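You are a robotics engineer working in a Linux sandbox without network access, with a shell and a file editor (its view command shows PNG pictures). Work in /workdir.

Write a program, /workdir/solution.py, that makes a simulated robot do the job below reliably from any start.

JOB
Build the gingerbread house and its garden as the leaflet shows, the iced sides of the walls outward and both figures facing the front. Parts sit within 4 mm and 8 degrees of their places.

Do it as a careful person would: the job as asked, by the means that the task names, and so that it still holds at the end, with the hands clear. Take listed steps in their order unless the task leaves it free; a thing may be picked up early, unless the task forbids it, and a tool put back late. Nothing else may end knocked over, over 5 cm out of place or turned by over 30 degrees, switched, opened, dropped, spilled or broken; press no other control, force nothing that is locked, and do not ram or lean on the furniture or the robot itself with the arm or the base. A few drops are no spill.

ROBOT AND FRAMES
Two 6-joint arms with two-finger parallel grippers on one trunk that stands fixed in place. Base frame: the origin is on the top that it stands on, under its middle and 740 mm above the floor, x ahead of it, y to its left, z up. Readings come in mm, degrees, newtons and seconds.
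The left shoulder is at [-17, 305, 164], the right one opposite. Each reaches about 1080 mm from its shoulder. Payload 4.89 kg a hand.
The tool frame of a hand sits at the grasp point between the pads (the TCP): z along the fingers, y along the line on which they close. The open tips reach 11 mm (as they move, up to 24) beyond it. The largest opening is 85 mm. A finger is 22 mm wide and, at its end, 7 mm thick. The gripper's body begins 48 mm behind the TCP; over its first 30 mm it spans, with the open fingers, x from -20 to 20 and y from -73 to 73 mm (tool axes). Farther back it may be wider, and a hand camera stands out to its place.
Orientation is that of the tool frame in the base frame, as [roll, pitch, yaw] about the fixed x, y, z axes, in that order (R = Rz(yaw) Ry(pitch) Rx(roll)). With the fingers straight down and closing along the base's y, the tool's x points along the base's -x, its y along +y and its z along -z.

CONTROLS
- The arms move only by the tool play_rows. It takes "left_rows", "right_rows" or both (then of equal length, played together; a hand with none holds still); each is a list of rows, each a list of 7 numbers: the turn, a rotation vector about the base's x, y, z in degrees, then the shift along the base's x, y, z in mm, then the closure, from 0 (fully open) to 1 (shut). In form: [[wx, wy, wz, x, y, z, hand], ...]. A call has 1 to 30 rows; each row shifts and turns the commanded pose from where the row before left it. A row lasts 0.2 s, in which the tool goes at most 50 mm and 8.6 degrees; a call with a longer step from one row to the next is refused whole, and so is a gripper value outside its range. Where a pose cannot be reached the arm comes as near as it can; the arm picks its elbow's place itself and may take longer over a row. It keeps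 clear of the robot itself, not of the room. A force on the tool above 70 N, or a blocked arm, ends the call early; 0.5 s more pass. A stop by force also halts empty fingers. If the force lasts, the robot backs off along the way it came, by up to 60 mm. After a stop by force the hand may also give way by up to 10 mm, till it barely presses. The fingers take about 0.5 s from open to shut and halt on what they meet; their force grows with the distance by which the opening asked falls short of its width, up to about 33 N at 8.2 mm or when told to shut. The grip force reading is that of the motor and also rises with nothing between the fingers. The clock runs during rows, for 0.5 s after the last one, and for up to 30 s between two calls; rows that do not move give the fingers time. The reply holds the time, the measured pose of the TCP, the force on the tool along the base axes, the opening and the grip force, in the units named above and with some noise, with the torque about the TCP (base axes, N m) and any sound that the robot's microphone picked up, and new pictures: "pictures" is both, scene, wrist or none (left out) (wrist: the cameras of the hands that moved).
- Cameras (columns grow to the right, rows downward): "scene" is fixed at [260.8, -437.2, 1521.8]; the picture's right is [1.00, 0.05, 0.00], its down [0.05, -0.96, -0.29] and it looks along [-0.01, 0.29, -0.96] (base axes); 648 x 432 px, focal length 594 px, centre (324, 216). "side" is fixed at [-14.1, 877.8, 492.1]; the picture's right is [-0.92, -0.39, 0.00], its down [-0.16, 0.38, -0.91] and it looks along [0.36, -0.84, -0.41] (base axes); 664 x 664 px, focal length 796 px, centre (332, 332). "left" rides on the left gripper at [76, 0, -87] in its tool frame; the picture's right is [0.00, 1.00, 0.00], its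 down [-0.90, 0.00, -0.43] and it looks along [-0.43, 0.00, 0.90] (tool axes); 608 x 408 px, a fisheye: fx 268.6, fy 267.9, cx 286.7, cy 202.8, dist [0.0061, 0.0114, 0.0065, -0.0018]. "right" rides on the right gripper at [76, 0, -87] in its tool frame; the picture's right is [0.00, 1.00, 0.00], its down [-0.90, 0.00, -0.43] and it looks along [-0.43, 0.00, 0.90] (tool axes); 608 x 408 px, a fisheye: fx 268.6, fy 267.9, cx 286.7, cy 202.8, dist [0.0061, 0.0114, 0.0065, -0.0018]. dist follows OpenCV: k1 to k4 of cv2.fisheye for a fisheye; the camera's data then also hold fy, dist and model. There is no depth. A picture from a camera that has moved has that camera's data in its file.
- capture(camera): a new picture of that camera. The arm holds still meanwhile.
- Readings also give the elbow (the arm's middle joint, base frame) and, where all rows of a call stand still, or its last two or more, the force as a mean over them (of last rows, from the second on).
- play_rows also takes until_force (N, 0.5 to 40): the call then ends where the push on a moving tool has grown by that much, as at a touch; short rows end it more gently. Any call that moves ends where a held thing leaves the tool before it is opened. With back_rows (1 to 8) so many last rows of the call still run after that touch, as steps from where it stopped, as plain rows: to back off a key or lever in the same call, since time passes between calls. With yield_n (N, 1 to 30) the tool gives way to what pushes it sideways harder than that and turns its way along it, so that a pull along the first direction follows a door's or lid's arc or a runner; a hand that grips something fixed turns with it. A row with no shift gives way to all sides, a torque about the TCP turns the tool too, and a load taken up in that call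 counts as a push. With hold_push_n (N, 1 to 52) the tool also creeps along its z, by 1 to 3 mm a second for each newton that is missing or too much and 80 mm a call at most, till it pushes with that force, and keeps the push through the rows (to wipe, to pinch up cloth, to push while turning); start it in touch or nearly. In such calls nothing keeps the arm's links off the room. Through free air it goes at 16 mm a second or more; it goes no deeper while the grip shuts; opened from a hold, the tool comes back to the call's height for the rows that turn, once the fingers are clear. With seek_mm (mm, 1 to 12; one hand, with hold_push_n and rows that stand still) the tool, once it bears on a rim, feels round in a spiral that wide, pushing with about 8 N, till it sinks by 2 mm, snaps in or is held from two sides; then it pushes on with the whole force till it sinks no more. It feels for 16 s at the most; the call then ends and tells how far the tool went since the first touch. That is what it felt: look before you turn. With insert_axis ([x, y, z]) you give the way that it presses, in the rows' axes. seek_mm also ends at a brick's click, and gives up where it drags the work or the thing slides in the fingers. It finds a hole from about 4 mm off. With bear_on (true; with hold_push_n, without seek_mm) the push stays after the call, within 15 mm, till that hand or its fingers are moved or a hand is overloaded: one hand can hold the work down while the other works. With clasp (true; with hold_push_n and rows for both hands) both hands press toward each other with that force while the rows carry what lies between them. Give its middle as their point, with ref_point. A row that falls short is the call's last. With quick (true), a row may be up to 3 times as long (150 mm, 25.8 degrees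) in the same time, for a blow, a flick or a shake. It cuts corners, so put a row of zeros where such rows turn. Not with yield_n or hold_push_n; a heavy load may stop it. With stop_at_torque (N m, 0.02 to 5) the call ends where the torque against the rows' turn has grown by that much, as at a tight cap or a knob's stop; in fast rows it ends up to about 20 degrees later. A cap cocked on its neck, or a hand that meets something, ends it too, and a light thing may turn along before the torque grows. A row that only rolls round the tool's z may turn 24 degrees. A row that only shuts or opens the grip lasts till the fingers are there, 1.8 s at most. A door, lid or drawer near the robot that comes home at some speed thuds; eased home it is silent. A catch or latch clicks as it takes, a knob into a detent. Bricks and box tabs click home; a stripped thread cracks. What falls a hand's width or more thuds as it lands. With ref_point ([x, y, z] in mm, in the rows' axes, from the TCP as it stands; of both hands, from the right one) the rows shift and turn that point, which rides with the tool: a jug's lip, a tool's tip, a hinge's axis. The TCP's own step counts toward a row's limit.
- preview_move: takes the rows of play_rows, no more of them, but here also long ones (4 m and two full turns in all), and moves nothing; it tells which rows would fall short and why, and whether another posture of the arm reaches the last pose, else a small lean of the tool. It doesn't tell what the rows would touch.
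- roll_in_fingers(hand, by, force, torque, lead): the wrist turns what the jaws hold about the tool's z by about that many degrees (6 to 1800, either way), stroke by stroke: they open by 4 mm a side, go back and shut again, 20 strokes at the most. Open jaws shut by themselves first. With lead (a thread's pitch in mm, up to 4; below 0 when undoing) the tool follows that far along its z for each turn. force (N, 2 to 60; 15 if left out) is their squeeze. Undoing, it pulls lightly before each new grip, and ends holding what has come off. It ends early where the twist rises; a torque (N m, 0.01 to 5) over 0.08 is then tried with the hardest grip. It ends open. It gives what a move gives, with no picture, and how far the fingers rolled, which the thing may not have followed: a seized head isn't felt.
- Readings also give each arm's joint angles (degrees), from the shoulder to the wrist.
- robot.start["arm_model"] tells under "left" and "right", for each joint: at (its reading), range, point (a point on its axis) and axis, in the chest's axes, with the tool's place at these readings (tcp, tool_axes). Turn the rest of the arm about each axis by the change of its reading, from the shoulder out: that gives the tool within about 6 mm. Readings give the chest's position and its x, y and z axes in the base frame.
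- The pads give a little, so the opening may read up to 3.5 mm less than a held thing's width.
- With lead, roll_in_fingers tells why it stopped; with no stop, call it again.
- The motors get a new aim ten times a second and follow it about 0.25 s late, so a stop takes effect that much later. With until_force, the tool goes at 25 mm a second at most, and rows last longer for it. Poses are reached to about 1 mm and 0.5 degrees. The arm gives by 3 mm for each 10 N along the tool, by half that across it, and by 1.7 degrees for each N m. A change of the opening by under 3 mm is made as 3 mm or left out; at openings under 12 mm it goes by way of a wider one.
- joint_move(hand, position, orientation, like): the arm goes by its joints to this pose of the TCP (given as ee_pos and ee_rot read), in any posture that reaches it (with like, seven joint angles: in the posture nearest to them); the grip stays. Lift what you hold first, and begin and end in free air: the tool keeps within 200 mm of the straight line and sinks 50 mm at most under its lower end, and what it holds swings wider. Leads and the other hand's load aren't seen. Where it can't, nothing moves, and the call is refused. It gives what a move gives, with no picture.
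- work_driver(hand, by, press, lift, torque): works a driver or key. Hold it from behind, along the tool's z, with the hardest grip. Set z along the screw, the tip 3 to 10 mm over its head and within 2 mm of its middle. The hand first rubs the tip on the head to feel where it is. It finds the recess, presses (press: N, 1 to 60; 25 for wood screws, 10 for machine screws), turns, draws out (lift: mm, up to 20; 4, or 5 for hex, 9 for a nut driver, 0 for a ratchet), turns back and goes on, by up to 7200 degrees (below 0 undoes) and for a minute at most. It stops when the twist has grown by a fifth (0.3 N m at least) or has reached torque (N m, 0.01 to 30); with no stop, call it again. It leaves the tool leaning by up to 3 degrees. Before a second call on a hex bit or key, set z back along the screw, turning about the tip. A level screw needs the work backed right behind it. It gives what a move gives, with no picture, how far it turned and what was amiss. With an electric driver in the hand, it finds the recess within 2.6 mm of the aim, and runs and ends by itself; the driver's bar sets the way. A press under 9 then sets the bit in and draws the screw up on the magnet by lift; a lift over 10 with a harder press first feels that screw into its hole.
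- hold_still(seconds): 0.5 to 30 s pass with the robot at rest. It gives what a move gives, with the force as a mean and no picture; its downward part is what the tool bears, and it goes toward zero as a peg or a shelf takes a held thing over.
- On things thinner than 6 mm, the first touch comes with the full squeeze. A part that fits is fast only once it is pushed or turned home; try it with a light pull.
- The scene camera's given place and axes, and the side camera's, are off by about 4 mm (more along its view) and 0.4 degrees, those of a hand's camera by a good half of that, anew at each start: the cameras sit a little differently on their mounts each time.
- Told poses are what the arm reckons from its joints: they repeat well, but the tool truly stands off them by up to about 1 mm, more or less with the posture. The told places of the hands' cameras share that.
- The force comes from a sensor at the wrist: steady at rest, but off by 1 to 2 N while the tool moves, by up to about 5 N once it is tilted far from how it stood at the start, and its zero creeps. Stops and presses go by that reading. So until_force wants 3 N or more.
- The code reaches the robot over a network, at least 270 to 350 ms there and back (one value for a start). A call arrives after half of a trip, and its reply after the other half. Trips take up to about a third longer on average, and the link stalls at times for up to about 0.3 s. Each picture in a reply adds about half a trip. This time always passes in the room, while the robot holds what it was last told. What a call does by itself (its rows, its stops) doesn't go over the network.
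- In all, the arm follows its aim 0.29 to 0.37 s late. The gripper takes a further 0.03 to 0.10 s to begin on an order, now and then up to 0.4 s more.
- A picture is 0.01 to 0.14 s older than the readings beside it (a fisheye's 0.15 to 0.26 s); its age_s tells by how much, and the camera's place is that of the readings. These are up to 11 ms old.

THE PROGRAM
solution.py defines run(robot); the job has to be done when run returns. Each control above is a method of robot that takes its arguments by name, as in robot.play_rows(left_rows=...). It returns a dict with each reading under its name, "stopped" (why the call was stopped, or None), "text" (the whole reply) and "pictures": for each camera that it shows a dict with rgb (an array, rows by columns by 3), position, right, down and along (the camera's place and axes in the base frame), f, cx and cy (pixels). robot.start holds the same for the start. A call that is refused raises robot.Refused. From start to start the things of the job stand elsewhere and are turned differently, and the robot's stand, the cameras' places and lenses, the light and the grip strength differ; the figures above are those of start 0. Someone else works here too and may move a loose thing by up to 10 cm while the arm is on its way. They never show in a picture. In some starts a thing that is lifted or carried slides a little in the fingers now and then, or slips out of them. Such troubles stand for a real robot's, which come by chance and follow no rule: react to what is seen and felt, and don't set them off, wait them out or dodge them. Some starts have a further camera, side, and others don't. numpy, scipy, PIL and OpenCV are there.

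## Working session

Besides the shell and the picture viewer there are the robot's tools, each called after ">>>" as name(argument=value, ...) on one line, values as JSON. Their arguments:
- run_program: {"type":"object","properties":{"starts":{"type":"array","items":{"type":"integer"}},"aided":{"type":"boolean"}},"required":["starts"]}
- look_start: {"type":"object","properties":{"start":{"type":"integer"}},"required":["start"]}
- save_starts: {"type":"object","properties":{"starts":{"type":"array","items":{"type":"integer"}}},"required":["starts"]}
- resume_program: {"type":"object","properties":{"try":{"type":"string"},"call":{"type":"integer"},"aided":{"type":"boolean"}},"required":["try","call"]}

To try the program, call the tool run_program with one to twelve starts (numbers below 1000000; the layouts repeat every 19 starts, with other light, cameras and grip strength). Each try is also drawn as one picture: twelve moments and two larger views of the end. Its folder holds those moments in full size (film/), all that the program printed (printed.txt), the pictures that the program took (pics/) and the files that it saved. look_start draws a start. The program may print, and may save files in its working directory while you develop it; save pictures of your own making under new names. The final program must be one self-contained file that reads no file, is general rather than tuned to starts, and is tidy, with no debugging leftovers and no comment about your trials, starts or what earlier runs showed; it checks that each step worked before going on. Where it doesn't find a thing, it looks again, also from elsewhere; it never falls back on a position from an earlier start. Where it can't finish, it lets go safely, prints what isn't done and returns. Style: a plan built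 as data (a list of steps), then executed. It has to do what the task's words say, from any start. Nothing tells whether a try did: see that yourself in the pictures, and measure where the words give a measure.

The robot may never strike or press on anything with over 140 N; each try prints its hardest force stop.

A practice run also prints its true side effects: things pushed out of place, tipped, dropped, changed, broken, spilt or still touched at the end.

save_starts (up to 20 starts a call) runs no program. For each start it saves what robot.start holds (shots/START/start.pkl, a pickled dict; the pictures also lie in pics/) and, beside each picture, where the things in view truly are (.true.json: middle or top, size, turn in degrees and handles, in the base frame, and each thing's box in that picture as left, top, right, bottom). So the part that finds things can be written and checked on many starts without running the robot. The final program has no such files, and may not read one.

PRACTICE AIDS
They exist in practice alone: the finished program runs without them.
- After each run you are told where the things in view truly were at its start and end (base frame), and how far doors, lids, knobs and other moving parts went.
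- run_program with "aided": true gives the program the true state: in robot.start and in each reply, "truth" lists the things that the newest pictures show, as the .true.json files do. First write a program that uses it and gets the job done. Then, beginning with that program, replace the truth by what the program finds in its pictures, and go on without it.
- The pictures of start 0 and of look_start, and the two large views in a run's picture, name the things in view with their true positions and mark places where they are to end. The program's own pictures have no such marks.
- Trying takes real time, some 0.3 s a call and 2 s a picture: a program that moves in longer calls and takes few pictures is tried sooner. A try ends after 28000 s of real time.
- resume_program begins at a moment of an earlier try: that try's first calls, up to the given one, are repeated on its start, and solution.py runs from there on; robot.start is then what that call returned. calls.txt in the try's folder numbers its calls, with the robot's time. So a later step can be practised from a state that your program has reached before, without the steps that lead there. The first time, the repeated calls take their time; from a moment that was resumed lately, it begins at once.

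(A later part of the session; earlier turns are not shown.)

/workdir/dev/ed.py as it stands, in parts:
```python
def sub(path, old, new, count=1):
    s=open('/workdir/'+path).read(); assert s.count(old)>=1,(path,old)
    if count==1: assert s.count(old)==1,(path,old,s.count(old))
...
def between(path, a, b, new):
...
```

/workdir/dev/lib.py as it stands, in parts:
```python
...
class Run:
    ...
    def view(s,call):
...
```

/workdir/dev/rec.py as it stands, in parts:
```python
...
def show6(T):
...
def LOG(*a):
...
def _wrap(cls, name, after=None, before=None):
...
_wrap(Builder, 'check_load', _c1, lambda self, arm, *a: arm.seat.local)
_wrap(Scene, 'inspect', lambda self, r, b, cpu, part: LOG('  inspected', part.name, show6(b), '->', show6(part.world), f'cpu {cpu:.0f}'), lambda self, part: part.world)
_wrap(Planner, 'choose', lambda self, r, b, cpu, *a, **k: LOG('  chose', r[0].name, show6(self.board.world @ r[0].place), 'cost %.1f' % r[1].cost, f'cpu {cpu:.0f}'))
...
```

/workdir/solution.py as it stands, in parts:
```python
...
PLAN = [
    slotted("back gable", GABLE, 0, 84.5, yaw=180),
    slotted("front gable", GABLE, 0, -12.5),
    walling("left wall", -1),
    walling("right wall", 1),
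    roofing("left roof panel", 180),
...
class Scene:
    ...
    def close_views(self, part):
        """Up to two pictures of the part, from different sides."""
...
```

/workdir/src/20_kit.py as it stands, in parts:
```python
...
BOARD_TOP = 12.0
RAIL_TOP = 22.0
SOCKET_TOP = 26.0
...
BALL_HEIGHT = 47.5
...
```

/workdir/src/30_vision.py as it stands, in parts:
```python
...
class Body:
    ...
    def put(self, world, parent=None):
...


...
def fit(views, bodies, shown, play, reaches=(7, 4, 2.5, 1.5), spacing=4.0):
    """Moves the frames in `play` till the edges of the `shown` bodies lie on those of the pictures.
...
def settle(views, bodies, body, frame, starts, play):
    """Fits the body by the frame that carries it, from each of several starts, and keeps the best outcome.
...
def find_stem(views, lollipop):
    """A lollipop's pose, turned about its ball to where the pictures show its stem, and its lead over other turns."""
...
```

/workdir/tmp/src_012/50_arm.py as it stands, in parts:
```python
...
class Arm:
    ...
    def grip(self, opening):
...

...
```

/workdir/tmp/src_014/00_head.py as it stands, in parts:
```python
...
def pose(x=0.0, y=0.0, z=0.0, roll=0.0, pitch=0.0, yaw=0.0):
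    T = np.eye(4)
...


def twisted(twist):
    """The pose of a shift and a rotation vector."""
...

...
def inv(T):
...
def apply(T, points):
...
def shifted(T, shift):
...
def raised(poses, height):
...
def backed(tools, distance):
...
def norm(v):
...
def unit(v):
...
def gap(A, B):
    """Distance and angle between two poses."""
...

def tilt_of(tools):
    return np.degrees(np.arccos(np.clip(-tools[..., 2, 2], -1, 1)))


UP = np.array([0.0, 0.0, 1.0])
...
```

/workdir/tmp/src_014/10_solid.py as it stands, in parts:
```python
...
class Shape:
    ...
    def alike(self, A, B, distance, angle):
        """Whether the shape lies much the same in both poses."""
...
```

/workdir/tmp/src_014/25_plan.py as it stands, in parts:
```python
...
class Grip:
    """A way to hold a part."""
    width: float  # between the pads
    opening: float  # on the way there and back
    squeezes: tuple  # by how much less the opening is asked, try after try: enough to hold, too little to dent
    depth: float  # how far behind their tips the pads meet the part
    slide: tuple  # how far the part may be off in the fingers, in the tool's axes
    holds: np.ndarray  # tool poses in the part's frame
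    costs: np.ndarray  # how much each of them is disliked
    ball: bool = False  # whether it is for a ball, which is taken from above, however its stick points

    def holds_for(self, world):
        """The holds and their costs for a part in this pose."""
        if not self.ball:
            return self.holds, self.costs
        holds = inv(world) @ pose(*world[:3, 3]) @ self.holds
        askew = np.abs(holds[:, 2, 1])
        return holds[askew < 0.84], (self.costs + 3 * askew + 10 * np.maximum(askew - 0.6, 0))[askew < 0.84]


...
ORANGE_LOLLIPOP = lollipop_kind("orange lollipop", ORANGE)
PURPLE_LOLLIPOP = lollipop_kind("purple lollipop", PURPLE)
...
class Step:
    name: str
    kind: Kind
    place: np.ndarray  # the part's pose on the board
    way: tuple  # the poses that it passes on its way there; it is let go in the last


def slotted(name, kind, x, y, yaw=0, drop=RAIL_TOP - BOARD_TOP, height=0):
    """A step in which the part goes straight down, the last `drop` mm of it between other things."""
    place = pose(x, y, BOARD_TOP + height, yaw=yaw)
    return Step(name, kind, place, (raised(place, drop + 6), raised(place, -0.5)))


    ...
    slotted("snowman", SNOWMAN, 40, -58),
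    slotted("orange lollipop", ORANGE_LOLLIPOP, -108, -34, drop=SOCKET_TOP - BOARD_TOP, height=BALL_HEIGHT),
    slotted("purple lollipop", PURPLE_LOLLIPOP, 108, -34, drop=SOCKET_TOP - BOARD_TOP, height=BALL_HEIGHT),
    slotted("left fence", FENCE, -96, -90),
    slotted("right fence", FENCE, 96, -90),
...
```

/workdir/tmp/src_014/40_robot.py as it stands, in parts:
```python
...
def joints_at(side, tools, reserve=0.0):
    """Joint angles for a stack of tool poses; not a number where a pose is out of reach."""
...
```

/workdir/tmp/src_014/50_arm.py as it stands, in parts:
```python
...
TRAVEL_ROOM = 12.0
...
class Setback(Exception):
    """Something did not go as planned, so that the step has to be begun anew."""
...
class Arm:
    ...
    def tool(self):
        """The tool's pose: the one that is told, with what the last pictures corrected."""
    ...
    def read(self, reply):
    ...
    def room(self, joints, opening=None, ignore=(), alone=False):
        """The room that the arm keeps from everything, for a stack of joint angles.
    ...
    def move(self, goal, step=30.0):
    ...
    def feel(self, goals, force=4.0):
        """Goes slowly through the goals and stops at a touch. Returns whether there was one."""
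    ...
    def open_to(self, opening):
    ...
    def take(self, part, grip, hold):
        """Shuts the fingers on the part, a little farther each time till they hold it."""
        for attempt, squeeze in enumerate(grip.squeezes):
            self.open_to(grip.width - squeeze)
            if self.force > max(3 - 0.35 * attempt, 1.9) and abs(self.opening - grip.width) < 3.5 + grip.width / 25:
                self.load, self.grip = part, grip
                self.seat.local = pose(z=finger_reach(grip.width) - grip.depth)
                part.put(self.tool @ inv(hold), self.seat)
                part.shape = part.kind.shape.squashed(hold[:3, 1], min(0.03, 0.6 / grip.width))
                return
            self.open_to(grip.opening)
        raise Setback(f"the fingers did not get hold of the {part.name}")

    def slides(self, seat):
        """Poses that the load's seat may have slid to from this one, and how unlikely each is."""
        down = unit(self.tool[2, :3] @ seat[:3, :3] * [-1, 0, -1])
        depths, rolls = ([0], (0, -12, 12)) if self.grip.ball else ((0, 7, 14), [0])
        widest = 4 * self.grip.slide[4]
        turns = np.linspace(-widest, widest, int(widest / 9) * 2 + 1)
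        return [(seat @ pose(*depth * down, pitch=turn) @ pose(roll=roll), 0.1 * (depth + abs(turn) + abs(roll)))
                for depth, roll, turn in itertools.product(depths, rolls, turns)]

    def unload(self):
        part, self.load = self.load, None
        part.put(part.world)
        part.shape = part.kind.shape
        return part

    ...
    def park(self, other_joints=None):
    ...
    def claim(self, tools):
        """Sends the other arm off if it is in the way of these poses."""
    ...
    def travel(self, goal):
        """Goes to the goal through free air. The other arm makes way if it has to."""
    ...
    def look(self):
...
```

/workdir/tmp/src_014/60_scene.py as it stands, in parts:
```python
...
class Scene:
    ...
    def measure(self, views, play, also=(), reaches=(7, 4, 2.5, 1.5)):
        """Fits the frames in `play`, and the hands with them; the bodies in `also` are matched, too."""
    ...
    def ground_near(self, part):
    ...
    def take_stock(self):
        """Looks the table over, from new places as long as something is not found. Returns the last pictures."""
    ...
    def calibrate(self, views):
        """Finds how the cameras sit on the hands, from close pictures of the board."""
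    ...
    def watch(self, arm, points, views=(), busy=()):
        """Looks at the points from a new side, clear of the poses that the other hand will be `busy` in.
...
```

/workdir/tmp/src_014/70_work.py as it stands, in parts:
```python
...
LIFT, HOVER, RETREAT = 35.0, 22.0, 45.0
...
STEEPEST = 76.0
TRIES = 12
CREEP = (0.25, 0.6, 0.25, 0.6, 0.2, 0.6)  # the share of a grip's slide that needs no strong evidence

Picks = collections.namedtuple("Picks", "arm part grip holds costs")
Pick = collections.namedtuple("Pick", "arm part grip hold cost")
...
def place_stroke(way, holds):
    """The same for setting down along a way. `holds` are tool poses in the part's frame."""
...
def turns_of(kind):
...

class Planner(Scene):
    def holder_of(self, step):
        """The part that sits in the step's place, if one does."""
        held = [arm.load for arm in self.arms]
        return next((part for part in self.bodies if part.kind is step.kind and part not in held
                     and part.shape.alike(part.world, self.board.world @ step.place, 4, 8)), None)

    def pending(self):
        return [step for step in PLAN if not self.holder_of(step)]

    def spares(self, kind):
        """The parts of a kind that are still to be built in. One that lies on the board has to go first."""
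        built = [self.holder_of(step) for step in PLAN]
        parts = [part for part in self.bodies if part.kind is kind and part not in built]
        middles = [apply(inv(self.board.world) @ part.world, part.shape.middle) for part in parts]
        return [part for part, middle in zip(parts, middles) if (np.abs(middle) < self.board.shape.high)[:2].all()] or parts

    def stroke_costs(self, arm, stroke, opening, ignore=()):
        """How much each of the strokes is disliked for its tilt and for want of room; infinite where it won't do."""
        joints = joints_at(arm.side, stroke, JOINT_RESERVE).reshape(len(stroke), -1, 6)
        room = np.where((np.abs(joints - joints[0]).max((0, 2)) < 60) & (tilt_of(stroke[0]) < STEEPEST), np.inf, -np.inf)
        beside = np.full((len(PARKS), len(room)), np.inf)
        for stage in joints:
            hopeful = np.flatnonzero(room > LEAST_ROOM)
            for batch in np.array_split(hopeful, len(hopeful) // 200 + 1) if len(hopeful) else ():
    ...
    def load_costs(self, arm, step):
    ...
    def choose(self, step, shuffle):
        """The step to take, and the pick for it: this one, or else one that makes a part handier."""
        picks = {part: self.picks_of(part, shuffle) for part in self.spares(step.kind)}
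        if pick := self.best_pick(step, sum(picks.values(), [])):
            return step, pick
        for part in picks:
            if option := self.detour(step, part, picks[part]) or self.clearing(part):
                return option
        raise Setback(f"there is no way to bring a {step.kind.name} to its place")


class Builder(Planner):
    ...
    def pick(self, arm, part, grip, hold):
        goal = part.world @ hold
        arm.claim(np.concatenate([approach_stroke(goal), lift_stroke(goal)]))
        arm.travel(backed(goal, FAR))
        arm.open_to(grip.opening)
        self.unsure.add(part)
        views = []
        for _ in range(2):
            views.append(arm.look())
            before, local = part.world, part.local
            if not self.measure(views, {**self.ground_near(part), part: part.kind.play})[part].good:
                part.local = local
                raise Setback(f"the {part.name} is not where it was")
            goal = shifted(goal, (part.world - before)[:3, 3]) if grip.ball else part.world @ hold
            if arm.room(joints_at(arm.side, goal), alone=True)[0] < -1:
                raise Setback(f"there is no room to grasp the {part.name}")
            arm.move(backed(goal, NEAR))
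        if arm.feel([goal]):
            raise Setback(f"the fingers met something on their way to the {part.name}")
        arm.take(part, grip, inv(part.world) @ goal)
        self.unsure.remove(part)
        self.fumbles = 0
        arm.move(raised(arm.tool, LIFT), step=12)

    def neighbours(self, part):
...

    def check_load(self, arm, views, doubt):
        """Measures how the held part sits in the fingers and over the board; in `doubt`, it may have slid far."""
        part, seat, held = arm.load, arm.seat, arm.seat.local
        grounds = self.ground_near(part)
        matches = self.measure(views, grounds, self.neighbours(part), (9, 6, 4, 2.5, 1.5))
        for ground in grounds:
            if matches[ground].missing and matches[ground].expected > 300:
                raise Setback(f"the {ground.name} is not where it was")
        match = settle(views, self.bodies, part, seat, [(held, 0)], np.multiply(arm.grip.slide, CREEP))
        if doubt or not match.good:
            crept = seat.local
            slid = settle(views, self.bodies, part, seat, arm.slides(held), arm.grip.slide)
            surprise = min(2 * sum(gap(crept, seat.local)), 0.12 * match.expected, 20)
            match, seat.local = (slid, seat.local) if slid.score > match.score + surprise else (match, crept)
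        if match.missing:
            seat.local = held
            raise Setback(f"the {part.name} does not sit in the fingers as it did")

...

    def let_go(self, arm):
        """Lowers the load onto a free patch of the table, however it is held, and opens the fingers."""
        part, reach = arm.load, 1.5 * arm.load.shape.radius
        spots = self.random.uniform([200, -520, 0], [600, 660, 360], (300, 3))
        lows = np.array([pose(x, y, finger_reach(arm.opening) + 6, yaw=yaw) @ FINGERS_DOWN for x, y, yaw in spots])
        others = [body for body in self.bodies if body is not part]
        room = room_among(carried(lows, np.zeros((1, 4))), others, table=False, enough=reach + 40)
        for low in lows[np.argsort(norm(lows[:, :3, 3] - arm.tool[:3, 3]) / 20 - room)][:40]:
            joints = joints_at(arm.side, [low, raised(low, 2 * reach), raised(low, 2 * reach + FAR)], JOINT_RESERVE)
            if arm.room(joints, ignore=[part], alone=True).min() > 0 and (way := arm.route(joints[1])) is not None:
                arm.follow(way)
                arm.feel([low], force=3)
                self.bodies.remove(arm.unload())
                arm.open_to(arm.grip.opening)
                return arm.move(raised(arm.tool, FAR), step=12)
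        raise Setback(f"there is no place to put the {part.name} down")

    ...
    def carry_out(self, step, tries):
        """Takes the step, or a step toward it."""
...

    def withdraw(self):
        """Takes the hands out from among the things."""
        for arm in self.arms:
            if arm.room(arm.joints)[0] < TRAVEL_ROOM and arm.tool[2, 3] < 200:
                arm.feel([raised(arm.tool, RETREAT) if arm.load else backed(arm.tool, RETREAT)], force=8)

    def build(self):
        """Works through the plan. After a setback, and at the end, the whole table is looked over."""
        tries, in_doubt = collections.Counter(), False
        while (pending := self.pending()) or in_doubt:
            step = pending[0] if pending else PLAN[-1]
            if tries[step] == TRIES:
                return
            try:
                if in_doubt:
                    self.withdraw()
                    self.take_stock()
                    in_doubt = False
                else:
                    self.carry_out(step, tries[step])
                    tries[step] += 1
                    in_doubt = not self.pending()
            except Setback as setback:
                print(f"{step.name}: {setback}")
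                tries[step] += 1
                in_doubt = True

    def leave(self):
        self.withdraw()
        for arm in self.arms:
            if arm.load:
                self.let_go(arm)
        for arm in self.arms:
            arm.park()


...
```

```bash
cd /workdir && export OMP_NUM_THREADS=1 && python - <<'E'
exec(open('/workdir/dev/ed.py').read())
# plan
sub('src/25_plan.py','''    way: tuple  # the poses that it passes on its way there; it is let go in the last

''','''    way: tuple  # the poses that it passes on its way there; it is let go in the last
    socket: bool = False  # whether the place is a socket, in which a lollipop has room to lean

''')
sub('src/25_plan.py','''def slotted(name, kind, x, y, yaw=0, drop=RAIL_TOP - BOARD_TOP, height=0):
    """A step in which the part goes straight down, the last `drop` mm of it between other things."""
    place = pose(x, y, BOARD_TOP + height, yaw=yaw)
    return Step(name, kind, place, (raised(place, drop + 6), raised(place, -0.5)))
''','''def slotted(name, kind, x, y, yaw=0, drop=RAIL_TOP - BOARD_TOP):
    """A step in which the part goes straight down, the last `drop` mm of it between other things."""
    place = pose(x, y, BOARD_TOP, yaw=yaw)
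    return Step(name, kind, place, (raised(place, drop + 6), raised(place, -0.5)))


def socketed(kind, x, y):
    """A step in which a lollipop's stem goes down into its socket."""
    place = pose(x, y, BOARD_TOP + BALL_HEIGHT)
    return Step(kind.name, kind, place, (raised(place, SOCKET_TOP - BOARD_TOP + 6), raised(place, -0.5)), socket=True)
''')
between('src/25_plan.py','    slotted("orange lollipop"','    slotted("left fence"','''    socketed(ORANGE_LOLLIPOP, -108, -34),
    socketed(PURPLE_LOLLIPOP, 108, -34),
''')
sub('src/25_plan.py',"which is taken from above, however its stick points","which is taken from above, however its stem points")
# head
sub('src/00_head.py','def tilt_of(tools):','''def aligned(T, direction):
    """The pose, turned the shortest way till its z has this direction."""
    x, y, z = unit(direction) @ T[:3, :3]
    return T @ twisted(np.r_[0, 0, 0, unit([-y, x, 0]) * math.degrees(math.acos(min(z, 1)))])


def tilt_of(tools):''')
# arm
sub('src/50_arm.py',"            if self.force > max(3 - 0.35 * attempt, 1.9) and abs(self.opening - grip.width) < 3.5 + grip.width / 25:",
"            enough = 1.9 if grip.ball else max(3 - 0.35 * attempt, 1.9)\n            if self.force > enough and abs(self.opening - grip.width) < 3.5 + grip.width / 25:")
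between('src/50_arm.py',"        depths, rolls = ([0], (0, -12, 12))","    def unload",'''        widest = 4 * self.grip.slide[4]
        turns = np.linspace(-widest, widest, int(widest / 9) * 2 + 1)
        return [(seat @ pose(*depth * down, pitch=turn), 0.1 * (depth + abs(turn))) for depth in (0, 7, 14) for turn in turns]

''')
# work
sub('src/70_work.py','''CREEP = (0.25''','''LEAN = 1.8  # how far aside a lollipop's ball is let go
CREEP = (0.25''')
between('src/70_work.py','class Planner(Scene):','    def pending(self):','''class Planner(Scene):
    def __init__(self, robot):
        super().__init__(robot)
        self.grasps = collections.Counter()

    def holder_of(self, step):
        """The part that sits in the step's place, if one does.

        A lollipop that leans far is set anew, but only a few times, since its ball takes dents."""
        for part in self.bodies:
            if part.kind is step.kind and all(part is not arm.load for arm in self.arms):
                angle = 8 if not step.socket else 6.3 if self.grasps[part] < 4 else 12
                if part.shape.alike(part.world, self.board.world @ step.place, 4, angle):
                    return part
        return None

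''')
sub('src/70_work.py','''        self.unsure.remove(part)
        self.fumbles = 0
''','''        self.unsure.remove(part)
        self.grasps[part] += 1
        self.fumbles = 0
''')
between('src/70_work.py','    def check_load(self','    def let_go(self','''    def check_ground(self, part, views):
        grounds = self.ground_near(part)
        matches = self.measure(views, grounds, self.neighbours(part), (9, 6, 4, 2.5, 1.5))
        for ground in grounds:
            if matches[ground].missing and matches[ground].expected > 300:
                raise Setback(f"the {ground.name} is not where it was")

    def check_load(self, arm, views, doubt):
        """Measures how the held part sits in the fingers and over the board; in `doubt`, it may have slid far."""
        part, seat, held = arm.load, arm.seat, arm.seat.local
        self.check_ground(part, views)
        if arm.grip.ball:
            fit(views, self.bodies, [part], {seat: (0.6, 0.4, 0.6, 0.2, 0.2, 0.2)})
            return
        match = settle(views, self.bodies, part, seat, [(held, 0)], np.multiply(arm.grip.slide, CREEP))
        if doubt or not match.good:
            crept = seat.local
            slid = settle(views, self.bodies, part, seat, arm.slides(held), arm.grip.slide)
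            surprise = min(2 * sum(gap(crept, seat.local)), 0.12 * match.expected, 20)
            match, seat.local = (slid, seat.local) if slid.score > match.score + surprise else (match, crept)
        if match.missing:
            seat.local = held
            raise Setback(f"the {part.name} does not sit in the fingers as it did")

    def check_stem(self, arm, views):
        """Measures where a held lollipop's stem points, if the pictures leave no doubt of it. Returns whether they do."""
        part, seat, held = arm.load, arm.seat, (arm.load.local, arm.seat.local)
        self.check_ground(part, views)
        for _ in range(2):
            fit(views, self.bodies, [part], {seat: arm.grip.slide}, (9, 5, 2.5, 1.5))
            world, lead = find_stem(views, part.world)
            part.put(world, seat)
        fit(views, self.bodies, [part], {seat: arm.grip.slide}, (4, 2.5, 1.5))
        if lead < STEM_LEAD:
            part.local, seat.local = held
        return lead >= STEM_LEAD

    def size_up(self, arm, step, stroke):
        """Measures the load as it hovers over its place. Returns the arms that have it in view."""
        part = arm.load
        passed = [part.world] if arm.grip.ball else self.board.world @ step.way[-2:]
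        points = np.concatenate([apply(T, part.shape.outline) for T in passed])
        views = [arm.look()]
        views += self.watch(arm.other, points, views, stroke)
        if not arm.grip.ball:
            self.check_load(arm, views, True)
            return [arm, arm.other][:len(views)]
        for _ in range(3 if step.socket else 1):
            views += self.watch(arm.other, points, views, stroke)
            if self.check_stem(arm, views) or not step.socket:
                return [arm, arm.other][:len(views)]
        raise Setback(f"it is not plain where the stem of the {part.name} points")

    def ease_off(self, arm, place):
        """Lays a lollipop's stem against the wall of its socket and frees the ball by and by, so that it doesn't topple."""
        aside = LEAN * unit(np.cross(arm.tool[:3, 1], UP)) + (place - arm.load.world)[:3, 3] * [1, 1, 0]
        arm.feel([raised(arm.tool, 2), raised(shifted(arm.tool, aside), 2), shifted(arm.tool, aside)])
        arm.unload()
        for slack in (0.7, 3.8):
            arm.open_to(arm.grip.width + slack)

    def release(self, arm, step, place, eyes):
        """Lets the load go, draws the hand back, and looks where the part has come to rest."""
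        part = arm.load
        self.ease_off(arm, self.board.world @ place) if step.socket else arm.unload()
        part.local, part.parent = place, self.board
        arm.open_to(arm.grip.opening)
        arm.move(backed(arm.tool, RETREAT), step=12)
        play = {**self.ground_near(part), part: part.kind.play}
        if self.measure([eye.look() for eye in eyes], play, self.neighbours(part))[part].missing:
            self.bodies.remove(part)
            raise Setback(f"the {part.name} did not stay in its place")
        if step.socket:
            part.local = aligned(part.local, part.local[:3, 3] - [*place[:2, 3], (BOARD_TOP + SOCKET_TOP) / 2])

    def set_down(self, arm, step):
        part, costs = arm.load, self.load_costs(arm, step)
        turn = turns_of(step.kind)[costs.argmin()]
        self.fumbles += 1

        def tool_for(point):
            return self.board.world @ point @ turn @ arm.hold

        stroke = place_stroke(self.board.world @ step.way, turn @ arm.hold)
        arm.claim(stroke)
        arm.travel(raised(tool_for(step.way[0]), HOVER))
        eyes = self.size_up(arm, step, stroke)

        for last, point in zip((raised(step.way[0], HOVER), *step.way), step.way):
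            for tolerance in TOLERANCES[:1 if step.socket else None]:
                goals = [tool_for(last), tool_for(point)]
                if arm.room(joints_at(arm.side, goals), ignore=[part], alone=True).min() < -1:
                    raise Setback(f"the {part.name} has shifted too far in the fingers")
                touched = arm.feel(goals)
                self.check_load(arm, [eye.look() for eye in eyes], touched)
                if part.shape.alike(part.world, self.board.world @ point, *tolerance):
                    break
                arm.feel([tool_for(last) @ inv(tool_for(point)) @ arm.tool] if touched else [tool_for(last)], force=8)
            else:
                raise Setback(f"the {part.name} does not go into its place")
        self.release(arm, step, step.place @ turn, eyes)

''')
sub('src/70_work.py','''TRIES = 12
''','''TRIES = 12
TOLERANCES = (2.2, 3), (2.6, 4.5), (3, 6)  # how near a part has to get to each pose of its way, try after try
STEM_LEAD = 1.5
''')
between('src/70_work.py','    def withdraw(self','    def build(self','''    def withdraw(self):
        """Takes the hands out from among the things, as far as the arms reach."""
        for arm in self.arms:
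            goal = raised(arm.tool, RETREAT) if arm.load else backed(arm.tool, RETREAT)
            if arm.room(arm.joints)[0] < TRAVEL_ROOM and arm.tool[2, 3] < 200:
                with contextlib.suppress(Setback):
                    arm.feel([goal], force=8)

''')
between('src/70_work.py','    def leave(self',None,'''    def begin(self):
        for arm in self.arms:
            arm.move(raised(arm.tool, max(380 - arm.tool[2, 3], 0)))
        self.calibrate(self.take_stock())
        self.build()

    def leave(self, arm):
        self.withdraw()
        if arm.load:
            self.let_go(arm)
        arm.park()


def run(robot):
    builder = Builder(robot)
    arms = builder.arms
    for stage in (builder.begin, *(functools.partial(builder.leave, arm) for arm in (*arms, *arms))):
        try:
            stage()
        except (Setback, robot.Refused) as trouble:
            print(f"Stopped: {trouble}")
    pending = builder.pending()
    print("Not done: " + ", ".join(step.name for step in pending) if pending else "The house and its garden are built.")
''')
sub('src/70_work.py','there is no way to bring a {step.kind.name} to its place','there is no way to bring the {step.name} to its place')
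E
sed -n 1,16p src/00_head.py; grep -n "PARKS" -A6 src/40_robot.py | head -30
```

```text
import collections
import functools
import itertools
import math
from dataclasses import dataclass

import cv2
import numpy as np
from scipy.spatial import ConvexHull
from scipy.spatial.transform import Rotation

# ----------------------------------------------------------------------------
# Poses (4 x 4 matrices, mm and degrees)
# ----------------------------------------------------------------------------


11:PARKS = np.array([(-58.0, -26, 102, 76, 90, -58), (0, -40, 95, 55, 90, 0), (70, -25, 75, 50, 90, 0)])
12-WIDE_OPEN, AJAR = 85.0, 23.0
13-
14-
15-def about(axis, degrees):
16-    """A stack of rotation matrices about one axis."""
17-    c, s = np.cos(np.radians(degrees)), np.sin(np.radians(degrees))
```

```bash
cd /workdir && export OMP_NUM_THREADS=1 && python - <<'E'
exec(open('/workdir/dev/ed.py').read())
sub('src/00_head.py','import collections\n','import collections\nimport contextlib\n')
between('src/70_work.py','    def withdraw(self','    def build(self','''    def withdraw(self):
        """Takes the hands out from among the things, as far as the arms reach."""
        for arm in self.arms:
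            goals = np.array([(raised if arm.load else backed)(arm.tool, RETREAT * share) for share in (1, 0.5)])
            goals = goals[~np.isnan(joints_at(arm.side, goals)[:, 0])]
            if len(goals) and arm.room(arm.joints)[0] < TRAVEL_ROOM and arm.tool[2, 3] < 200:
                with contextlib.suppress(Setback):
                    arm.feel(goals[:1], force=8)

''')
between('src/70_work.py','    def begin(self',None,'''    def work(self):
        for arm in self.arms:
            arm.move(raised(arm.tool, max(380 - arm.tool[2, 3], 0)))
        self.calibrate(self.take_stock())
        self.build()

    def leave(self):
        """Puts down what is still held, and takes the hands well clear."""
        self.withdraw()
        for arm in self.arms:
            with contextlib.suppress(Setback):
                if arm.load:
                    self.let_go(arm)
                arm.park()


def run(robot):
    builder = Builder(robot)
    for stage in (builder.work, builder.leave):
        try:
            stage()
        except (Setback, robot.Refused) as trouble:
            print(f"Stopped: {trouble}")
    pending = builder.pending()
    print("Not done: " + ", ".join(step.name for step in pending) if pending else "The house and its garden are built.")
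''')
sub('dev/rec.py',"_wrap(Scene, 'inspect'","""def _cs(self, r, b, cpu, arm, views):
    LOG('   held', 'doubt', '[stem]', r, len(views), 'turned %.1f' % math.degrees(math.acos(min(1, b[:3, 2] @ arm.load.world[:3, 2]))), 'w', arm.opening, arm.force, 'on board', show6(inv(self.board.world) @ arm.load.world), f'cpu {cpu:.1f}')
_wrap(Builder, 'check_stem', _cs, lambda self, arm, *a: arm.load.world)
_fs = find_stem
def find_stem(*a):
    r = _fs(*a); LOG('    lead %.1f' % r[1]); return r
_wrap(Scene, 'inspect'""")
E
cat > dev/exp2.py <<'E'


def true_tilt(place):
    for name, kw, r in REC.log[::-1][:2]:
        for t in r.get('truth', []):
            if t['name'] == 'lollipop' and norm(np.array(t['centre'][:2]) - place[:2, 3]) < 20:
                return t['tilt']
    return -1


def _run(robot):
    global LEAN
    B = Builder(robot)
    for arm in B.arms:
        arm.move(raised(arm.tool, max(380 - arm.tool[2, 3], 0)))
    B.calibrate(B.take_stock())
    forced = set()
    holder_of = Planner.holder_of
    Planner.holder_of = lambda self, step: None if step in forced else holder_of(self, step)
    rng = np.random.default_rng(int(robot.start['left_ee_pos'][0] * 10))
    modes = list(rng.permutation([1.8, -1.8, 0.0, 2.8, -2.8, 1.8, -1.8, 1.0]))
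    done = []
    release = Builder.release

    def spy(self, arm, step, place, eyes):
        part, tool = arm.load, arm.tool
        release(self, arm, step, place, eyes)
        if step.socket:
            P = B.board.world @ step.place; off = (part.world - P)[:3, 3]; d = unit(np.cross(tool[:3, 1], UP))
            LOG('RESULT', step.name[0], 'lean', LEAN, 'grasps', B.grasps[part], 'tooltilt %.0f' % tilt_of(tool), 'd.z %.2f' % (d @ tool[:3, 2]), 'askew %.2f' % tool[2, 1],
                'true', true_tilt(P), 'along %.1f across %.1f' % (off @ d, off @ np.cross(UP, d)), 'r %.1f' % norm(off[:2]))
            done.append(step)
    Builder.release = spy

    def final(tag):
        for step in PLAN[13:15]:
            for part in [p for p in B.bodies if p.kind is step.kind]:
                P = B.board.world @ step.place
                if norm((part.world - P)[:3, 3]) < 15:
                    v = B.close_views(part); tt = true_tilt(P); B.measure(v, {**B.ground_near(part), part: part.kind.play})
                    LOG('LATER', tag, step.name[0], 'true', tt, 'r %.1f' % norm((part.world - B.board.world @ step.place)[:2, 3]))

    for trial in range(6):
        step = PLAN[13 + trial % 2]; forced.add(step); LEAN = modes[trial]; done.clear()
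        for tries in range(5):
            try:
                B.carry_out(step, tries)
            except Setback:
                try:
                    B.withdraw(); B.take_stock()
                except Setback:
                    pass
            if done: break
        forced.clear()
    for step in PLAN[15:]:
        try:
            B.carry_out(step, 0)
        except Setback:
            B.withdraw(); B.take_stock()
    final('fences')
    B.leave()
E
dev/build.sh dev/rec.py dev/exp2.py && python -c "
import ast;ast.parse(open('solution.py').read())" && cat dev/fake.py | head -60
```

```text
2222 solution.py
# planning-only test: true world = stored survey, vision stubbed
exec(open('/workdir/dev/lib.py').read())
def heading(T): return np.degrees(np.arctan2(T[1,0],T[0,0]))
class Fake:
    class Refused(Exception): pass
    def __init__(s,n):
        s.start=pickle.load(open(f'/workdir/shots/{n}/start.pkl','rb')); s.r=dict(s.start); s.T={h:pose(*s.r[h+'_ee_pos'],*s.r[h+'_ee_rot']) for h in('left','right')}; s.rows=0; s.B=None; s.carry=0; s.high=0
    def play_rows(s,**kw):
        for h,sd in (('left',1),('right',-1)):
            for row in kw.get(h+'_rows',[]):
                assert norm(row[:3])<8.6 and norm(row[3:6])<50,row
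                s.T[h][:3,:3]=Rotation.from_rotvec(row[:3],degrees=True).as_matrix()@s.T[h][:3,:3]; s.T[h][:3,3]+=row[3:6]; s.rows+=1
                s.r[h+'_grip_width']=float(np.interp(row[6],[0,.5,.7,.9,1],[85.2,42.4,25.1,8.9,0])); s.r[h+'_grasp_force']=5.0
                if s.B and s.B.arms[sd<0].load: s.carry+=norm(row[3:6]); s.high=max(s.high,s.T[h][2,3])
            s.r[h+'_ee_pos']=s.T[h][:3,3].copy(); s.r[h+'_ee_rot']=Rotation.from_matrix(s.T[h][:3,:3]).as_euler('xyz',degrees=True); s.r[h+'_joint angles']=np.insert(joints_at(sd,s.T[h])[0],2,0)
        s.rows+=4
        return {**s.r,'stopped':None}
    def capture(s,camera): return s.start
def fit(views,bodies,shown,play,*a,**k): return {b:Match(90,100) for b in shown}
def settle(*a): return Match(90,100)
def candidates(*a): return []
Evidence=lambda *a:None
View.depth_of=lambda s,b:None
def fake_survey(self,views):
    if self.board in self.bodies: return []
    S=pickle.load(open(f'/workdir/tmp/surv{N}.pkl','rb')); g=lambda n:[T for m,T in S if m==n]
    self.board.local,=g('board'); self.leaflet.local,=g('leaflet'); self.trays[1].local,self.trays[-1].local=g('tray')
    for p,T in zip(self.parts[-5:],g('roof')+g('stick')+g('lolli')):
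        p.local=T
        if p.kind is ROOF: p.local=pose(*T[:2,3],8,yaw=heading(T))
        if p.kind is STICK: p.local=pose(*T[:2,3],13.7,yaw=heading(T))
        if p.kind.grips[0].ball and T[2,2]<0.7:
            on=any((np.abs(apply(inv(t.world),T[:3,3])[:2])<[116,111]).all() for t in self.trays.values()); p.local=T.copy(); p.local[2,3]=18.5 if on else 10.5
    self.bodies+=[self.board,self.leaflet,*self.trays.values(),*self.parts]; self.unsure|=set(self.parts[-5:]); return []
Scene.survey=fake_survey
_pick=Builder.pick; _set=Builder.set_down; _watch=Scene.watch
def pick(self,arm,part,grip,hold):
    F.B=self; F.carry=F.high=0; g=part.kind.grips.index(grip); OUT.append(f'{part.name[:4]}{"/"+str(g) if g else ""}:{arm.name[0].upper()}{tilt_of(part.world@hold):.0f}'); _pick(self,arm,part,grip,hold)
def set_down(self,arm,step):
    _set(self,arm,step); OUT[-1]+=f'>{tilt_of(arm.tool):.0f}'+('*' if step not in PLAN else '')+(f'[{F.carry:.0f},{F.high:.0f}]' if VERB or F.carry>700 or F.high>260 else '')
def watch(self,arm,points,*a,**k):
    v=_watch(self,arm,points,*a,**k)
    if not v: OUT.append('(NOVIEW)')
    elif VERB: d=v[0].camera[:3,3]-points.mean(0); OUT.append(f'(d{norm(d):.0f} e{np.degrees(np.arcsin(d[2]/norm(d))):.0f})')
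    return v
Builder.pick=pick; Builder.set_down=set_down; Scene.watch=watch
TRIES=3
if __name__=='__main__':
  VERB='-v' in sys.argv
  for N in [int(a) for a in sys.argv[1:] if a!='-v']:
    F=Fake(N); OUT=[]; t=time.time()
    run(F)
    print(N,f'sim {F.rows*.2:.0f}s cpu {time.time()-t:.0f}',*OUT,flush=True)
```

```bash
cd /workdir && export OMP_NUM_THREADS=1 && sed -i 's/^def candidates(\*a): return \[\]/def candidates(*a): return []\ndef find_stem(v,T): return T,5/' dev/fake.py && (python dev/fake.py 7 & python dev/fake.py 2; wait)
```

```text
The house and its garden are built.
2 sim 936s cpu 49 gabl:L0>0 gabl:R0>0 wall:L0>0 wall:R0>0 roof:L0>40 roof/1:L24>18[564,263] cand:R0>0 fork:L0>0 fork:R0>0 poin:L0>0 poin:R0>0 ging:L12>12 snow:R12>12 oran:L10>11 purp/1:R40>52 fenc:L0>0 fenc:L60>60[990,293]
orange lollipop: the left arm cannot make way
The house and its garden are built.
7 sim 978s cpu 60 gabl:L0>0 gabl:R0>0 wall:L0>0 wall:R0>0 roof:R0>40 roof:R0>40 cand:R0>0 fork:L0>0 fork:R0>0 poin:L0>0 poin:R0>0 ging:L12>12 snow:R12>12 oran/2:R24>62[1891,559] (NOVIEW) purp/2:R12>74 fenc:R0>0 fenc:R0>0
```

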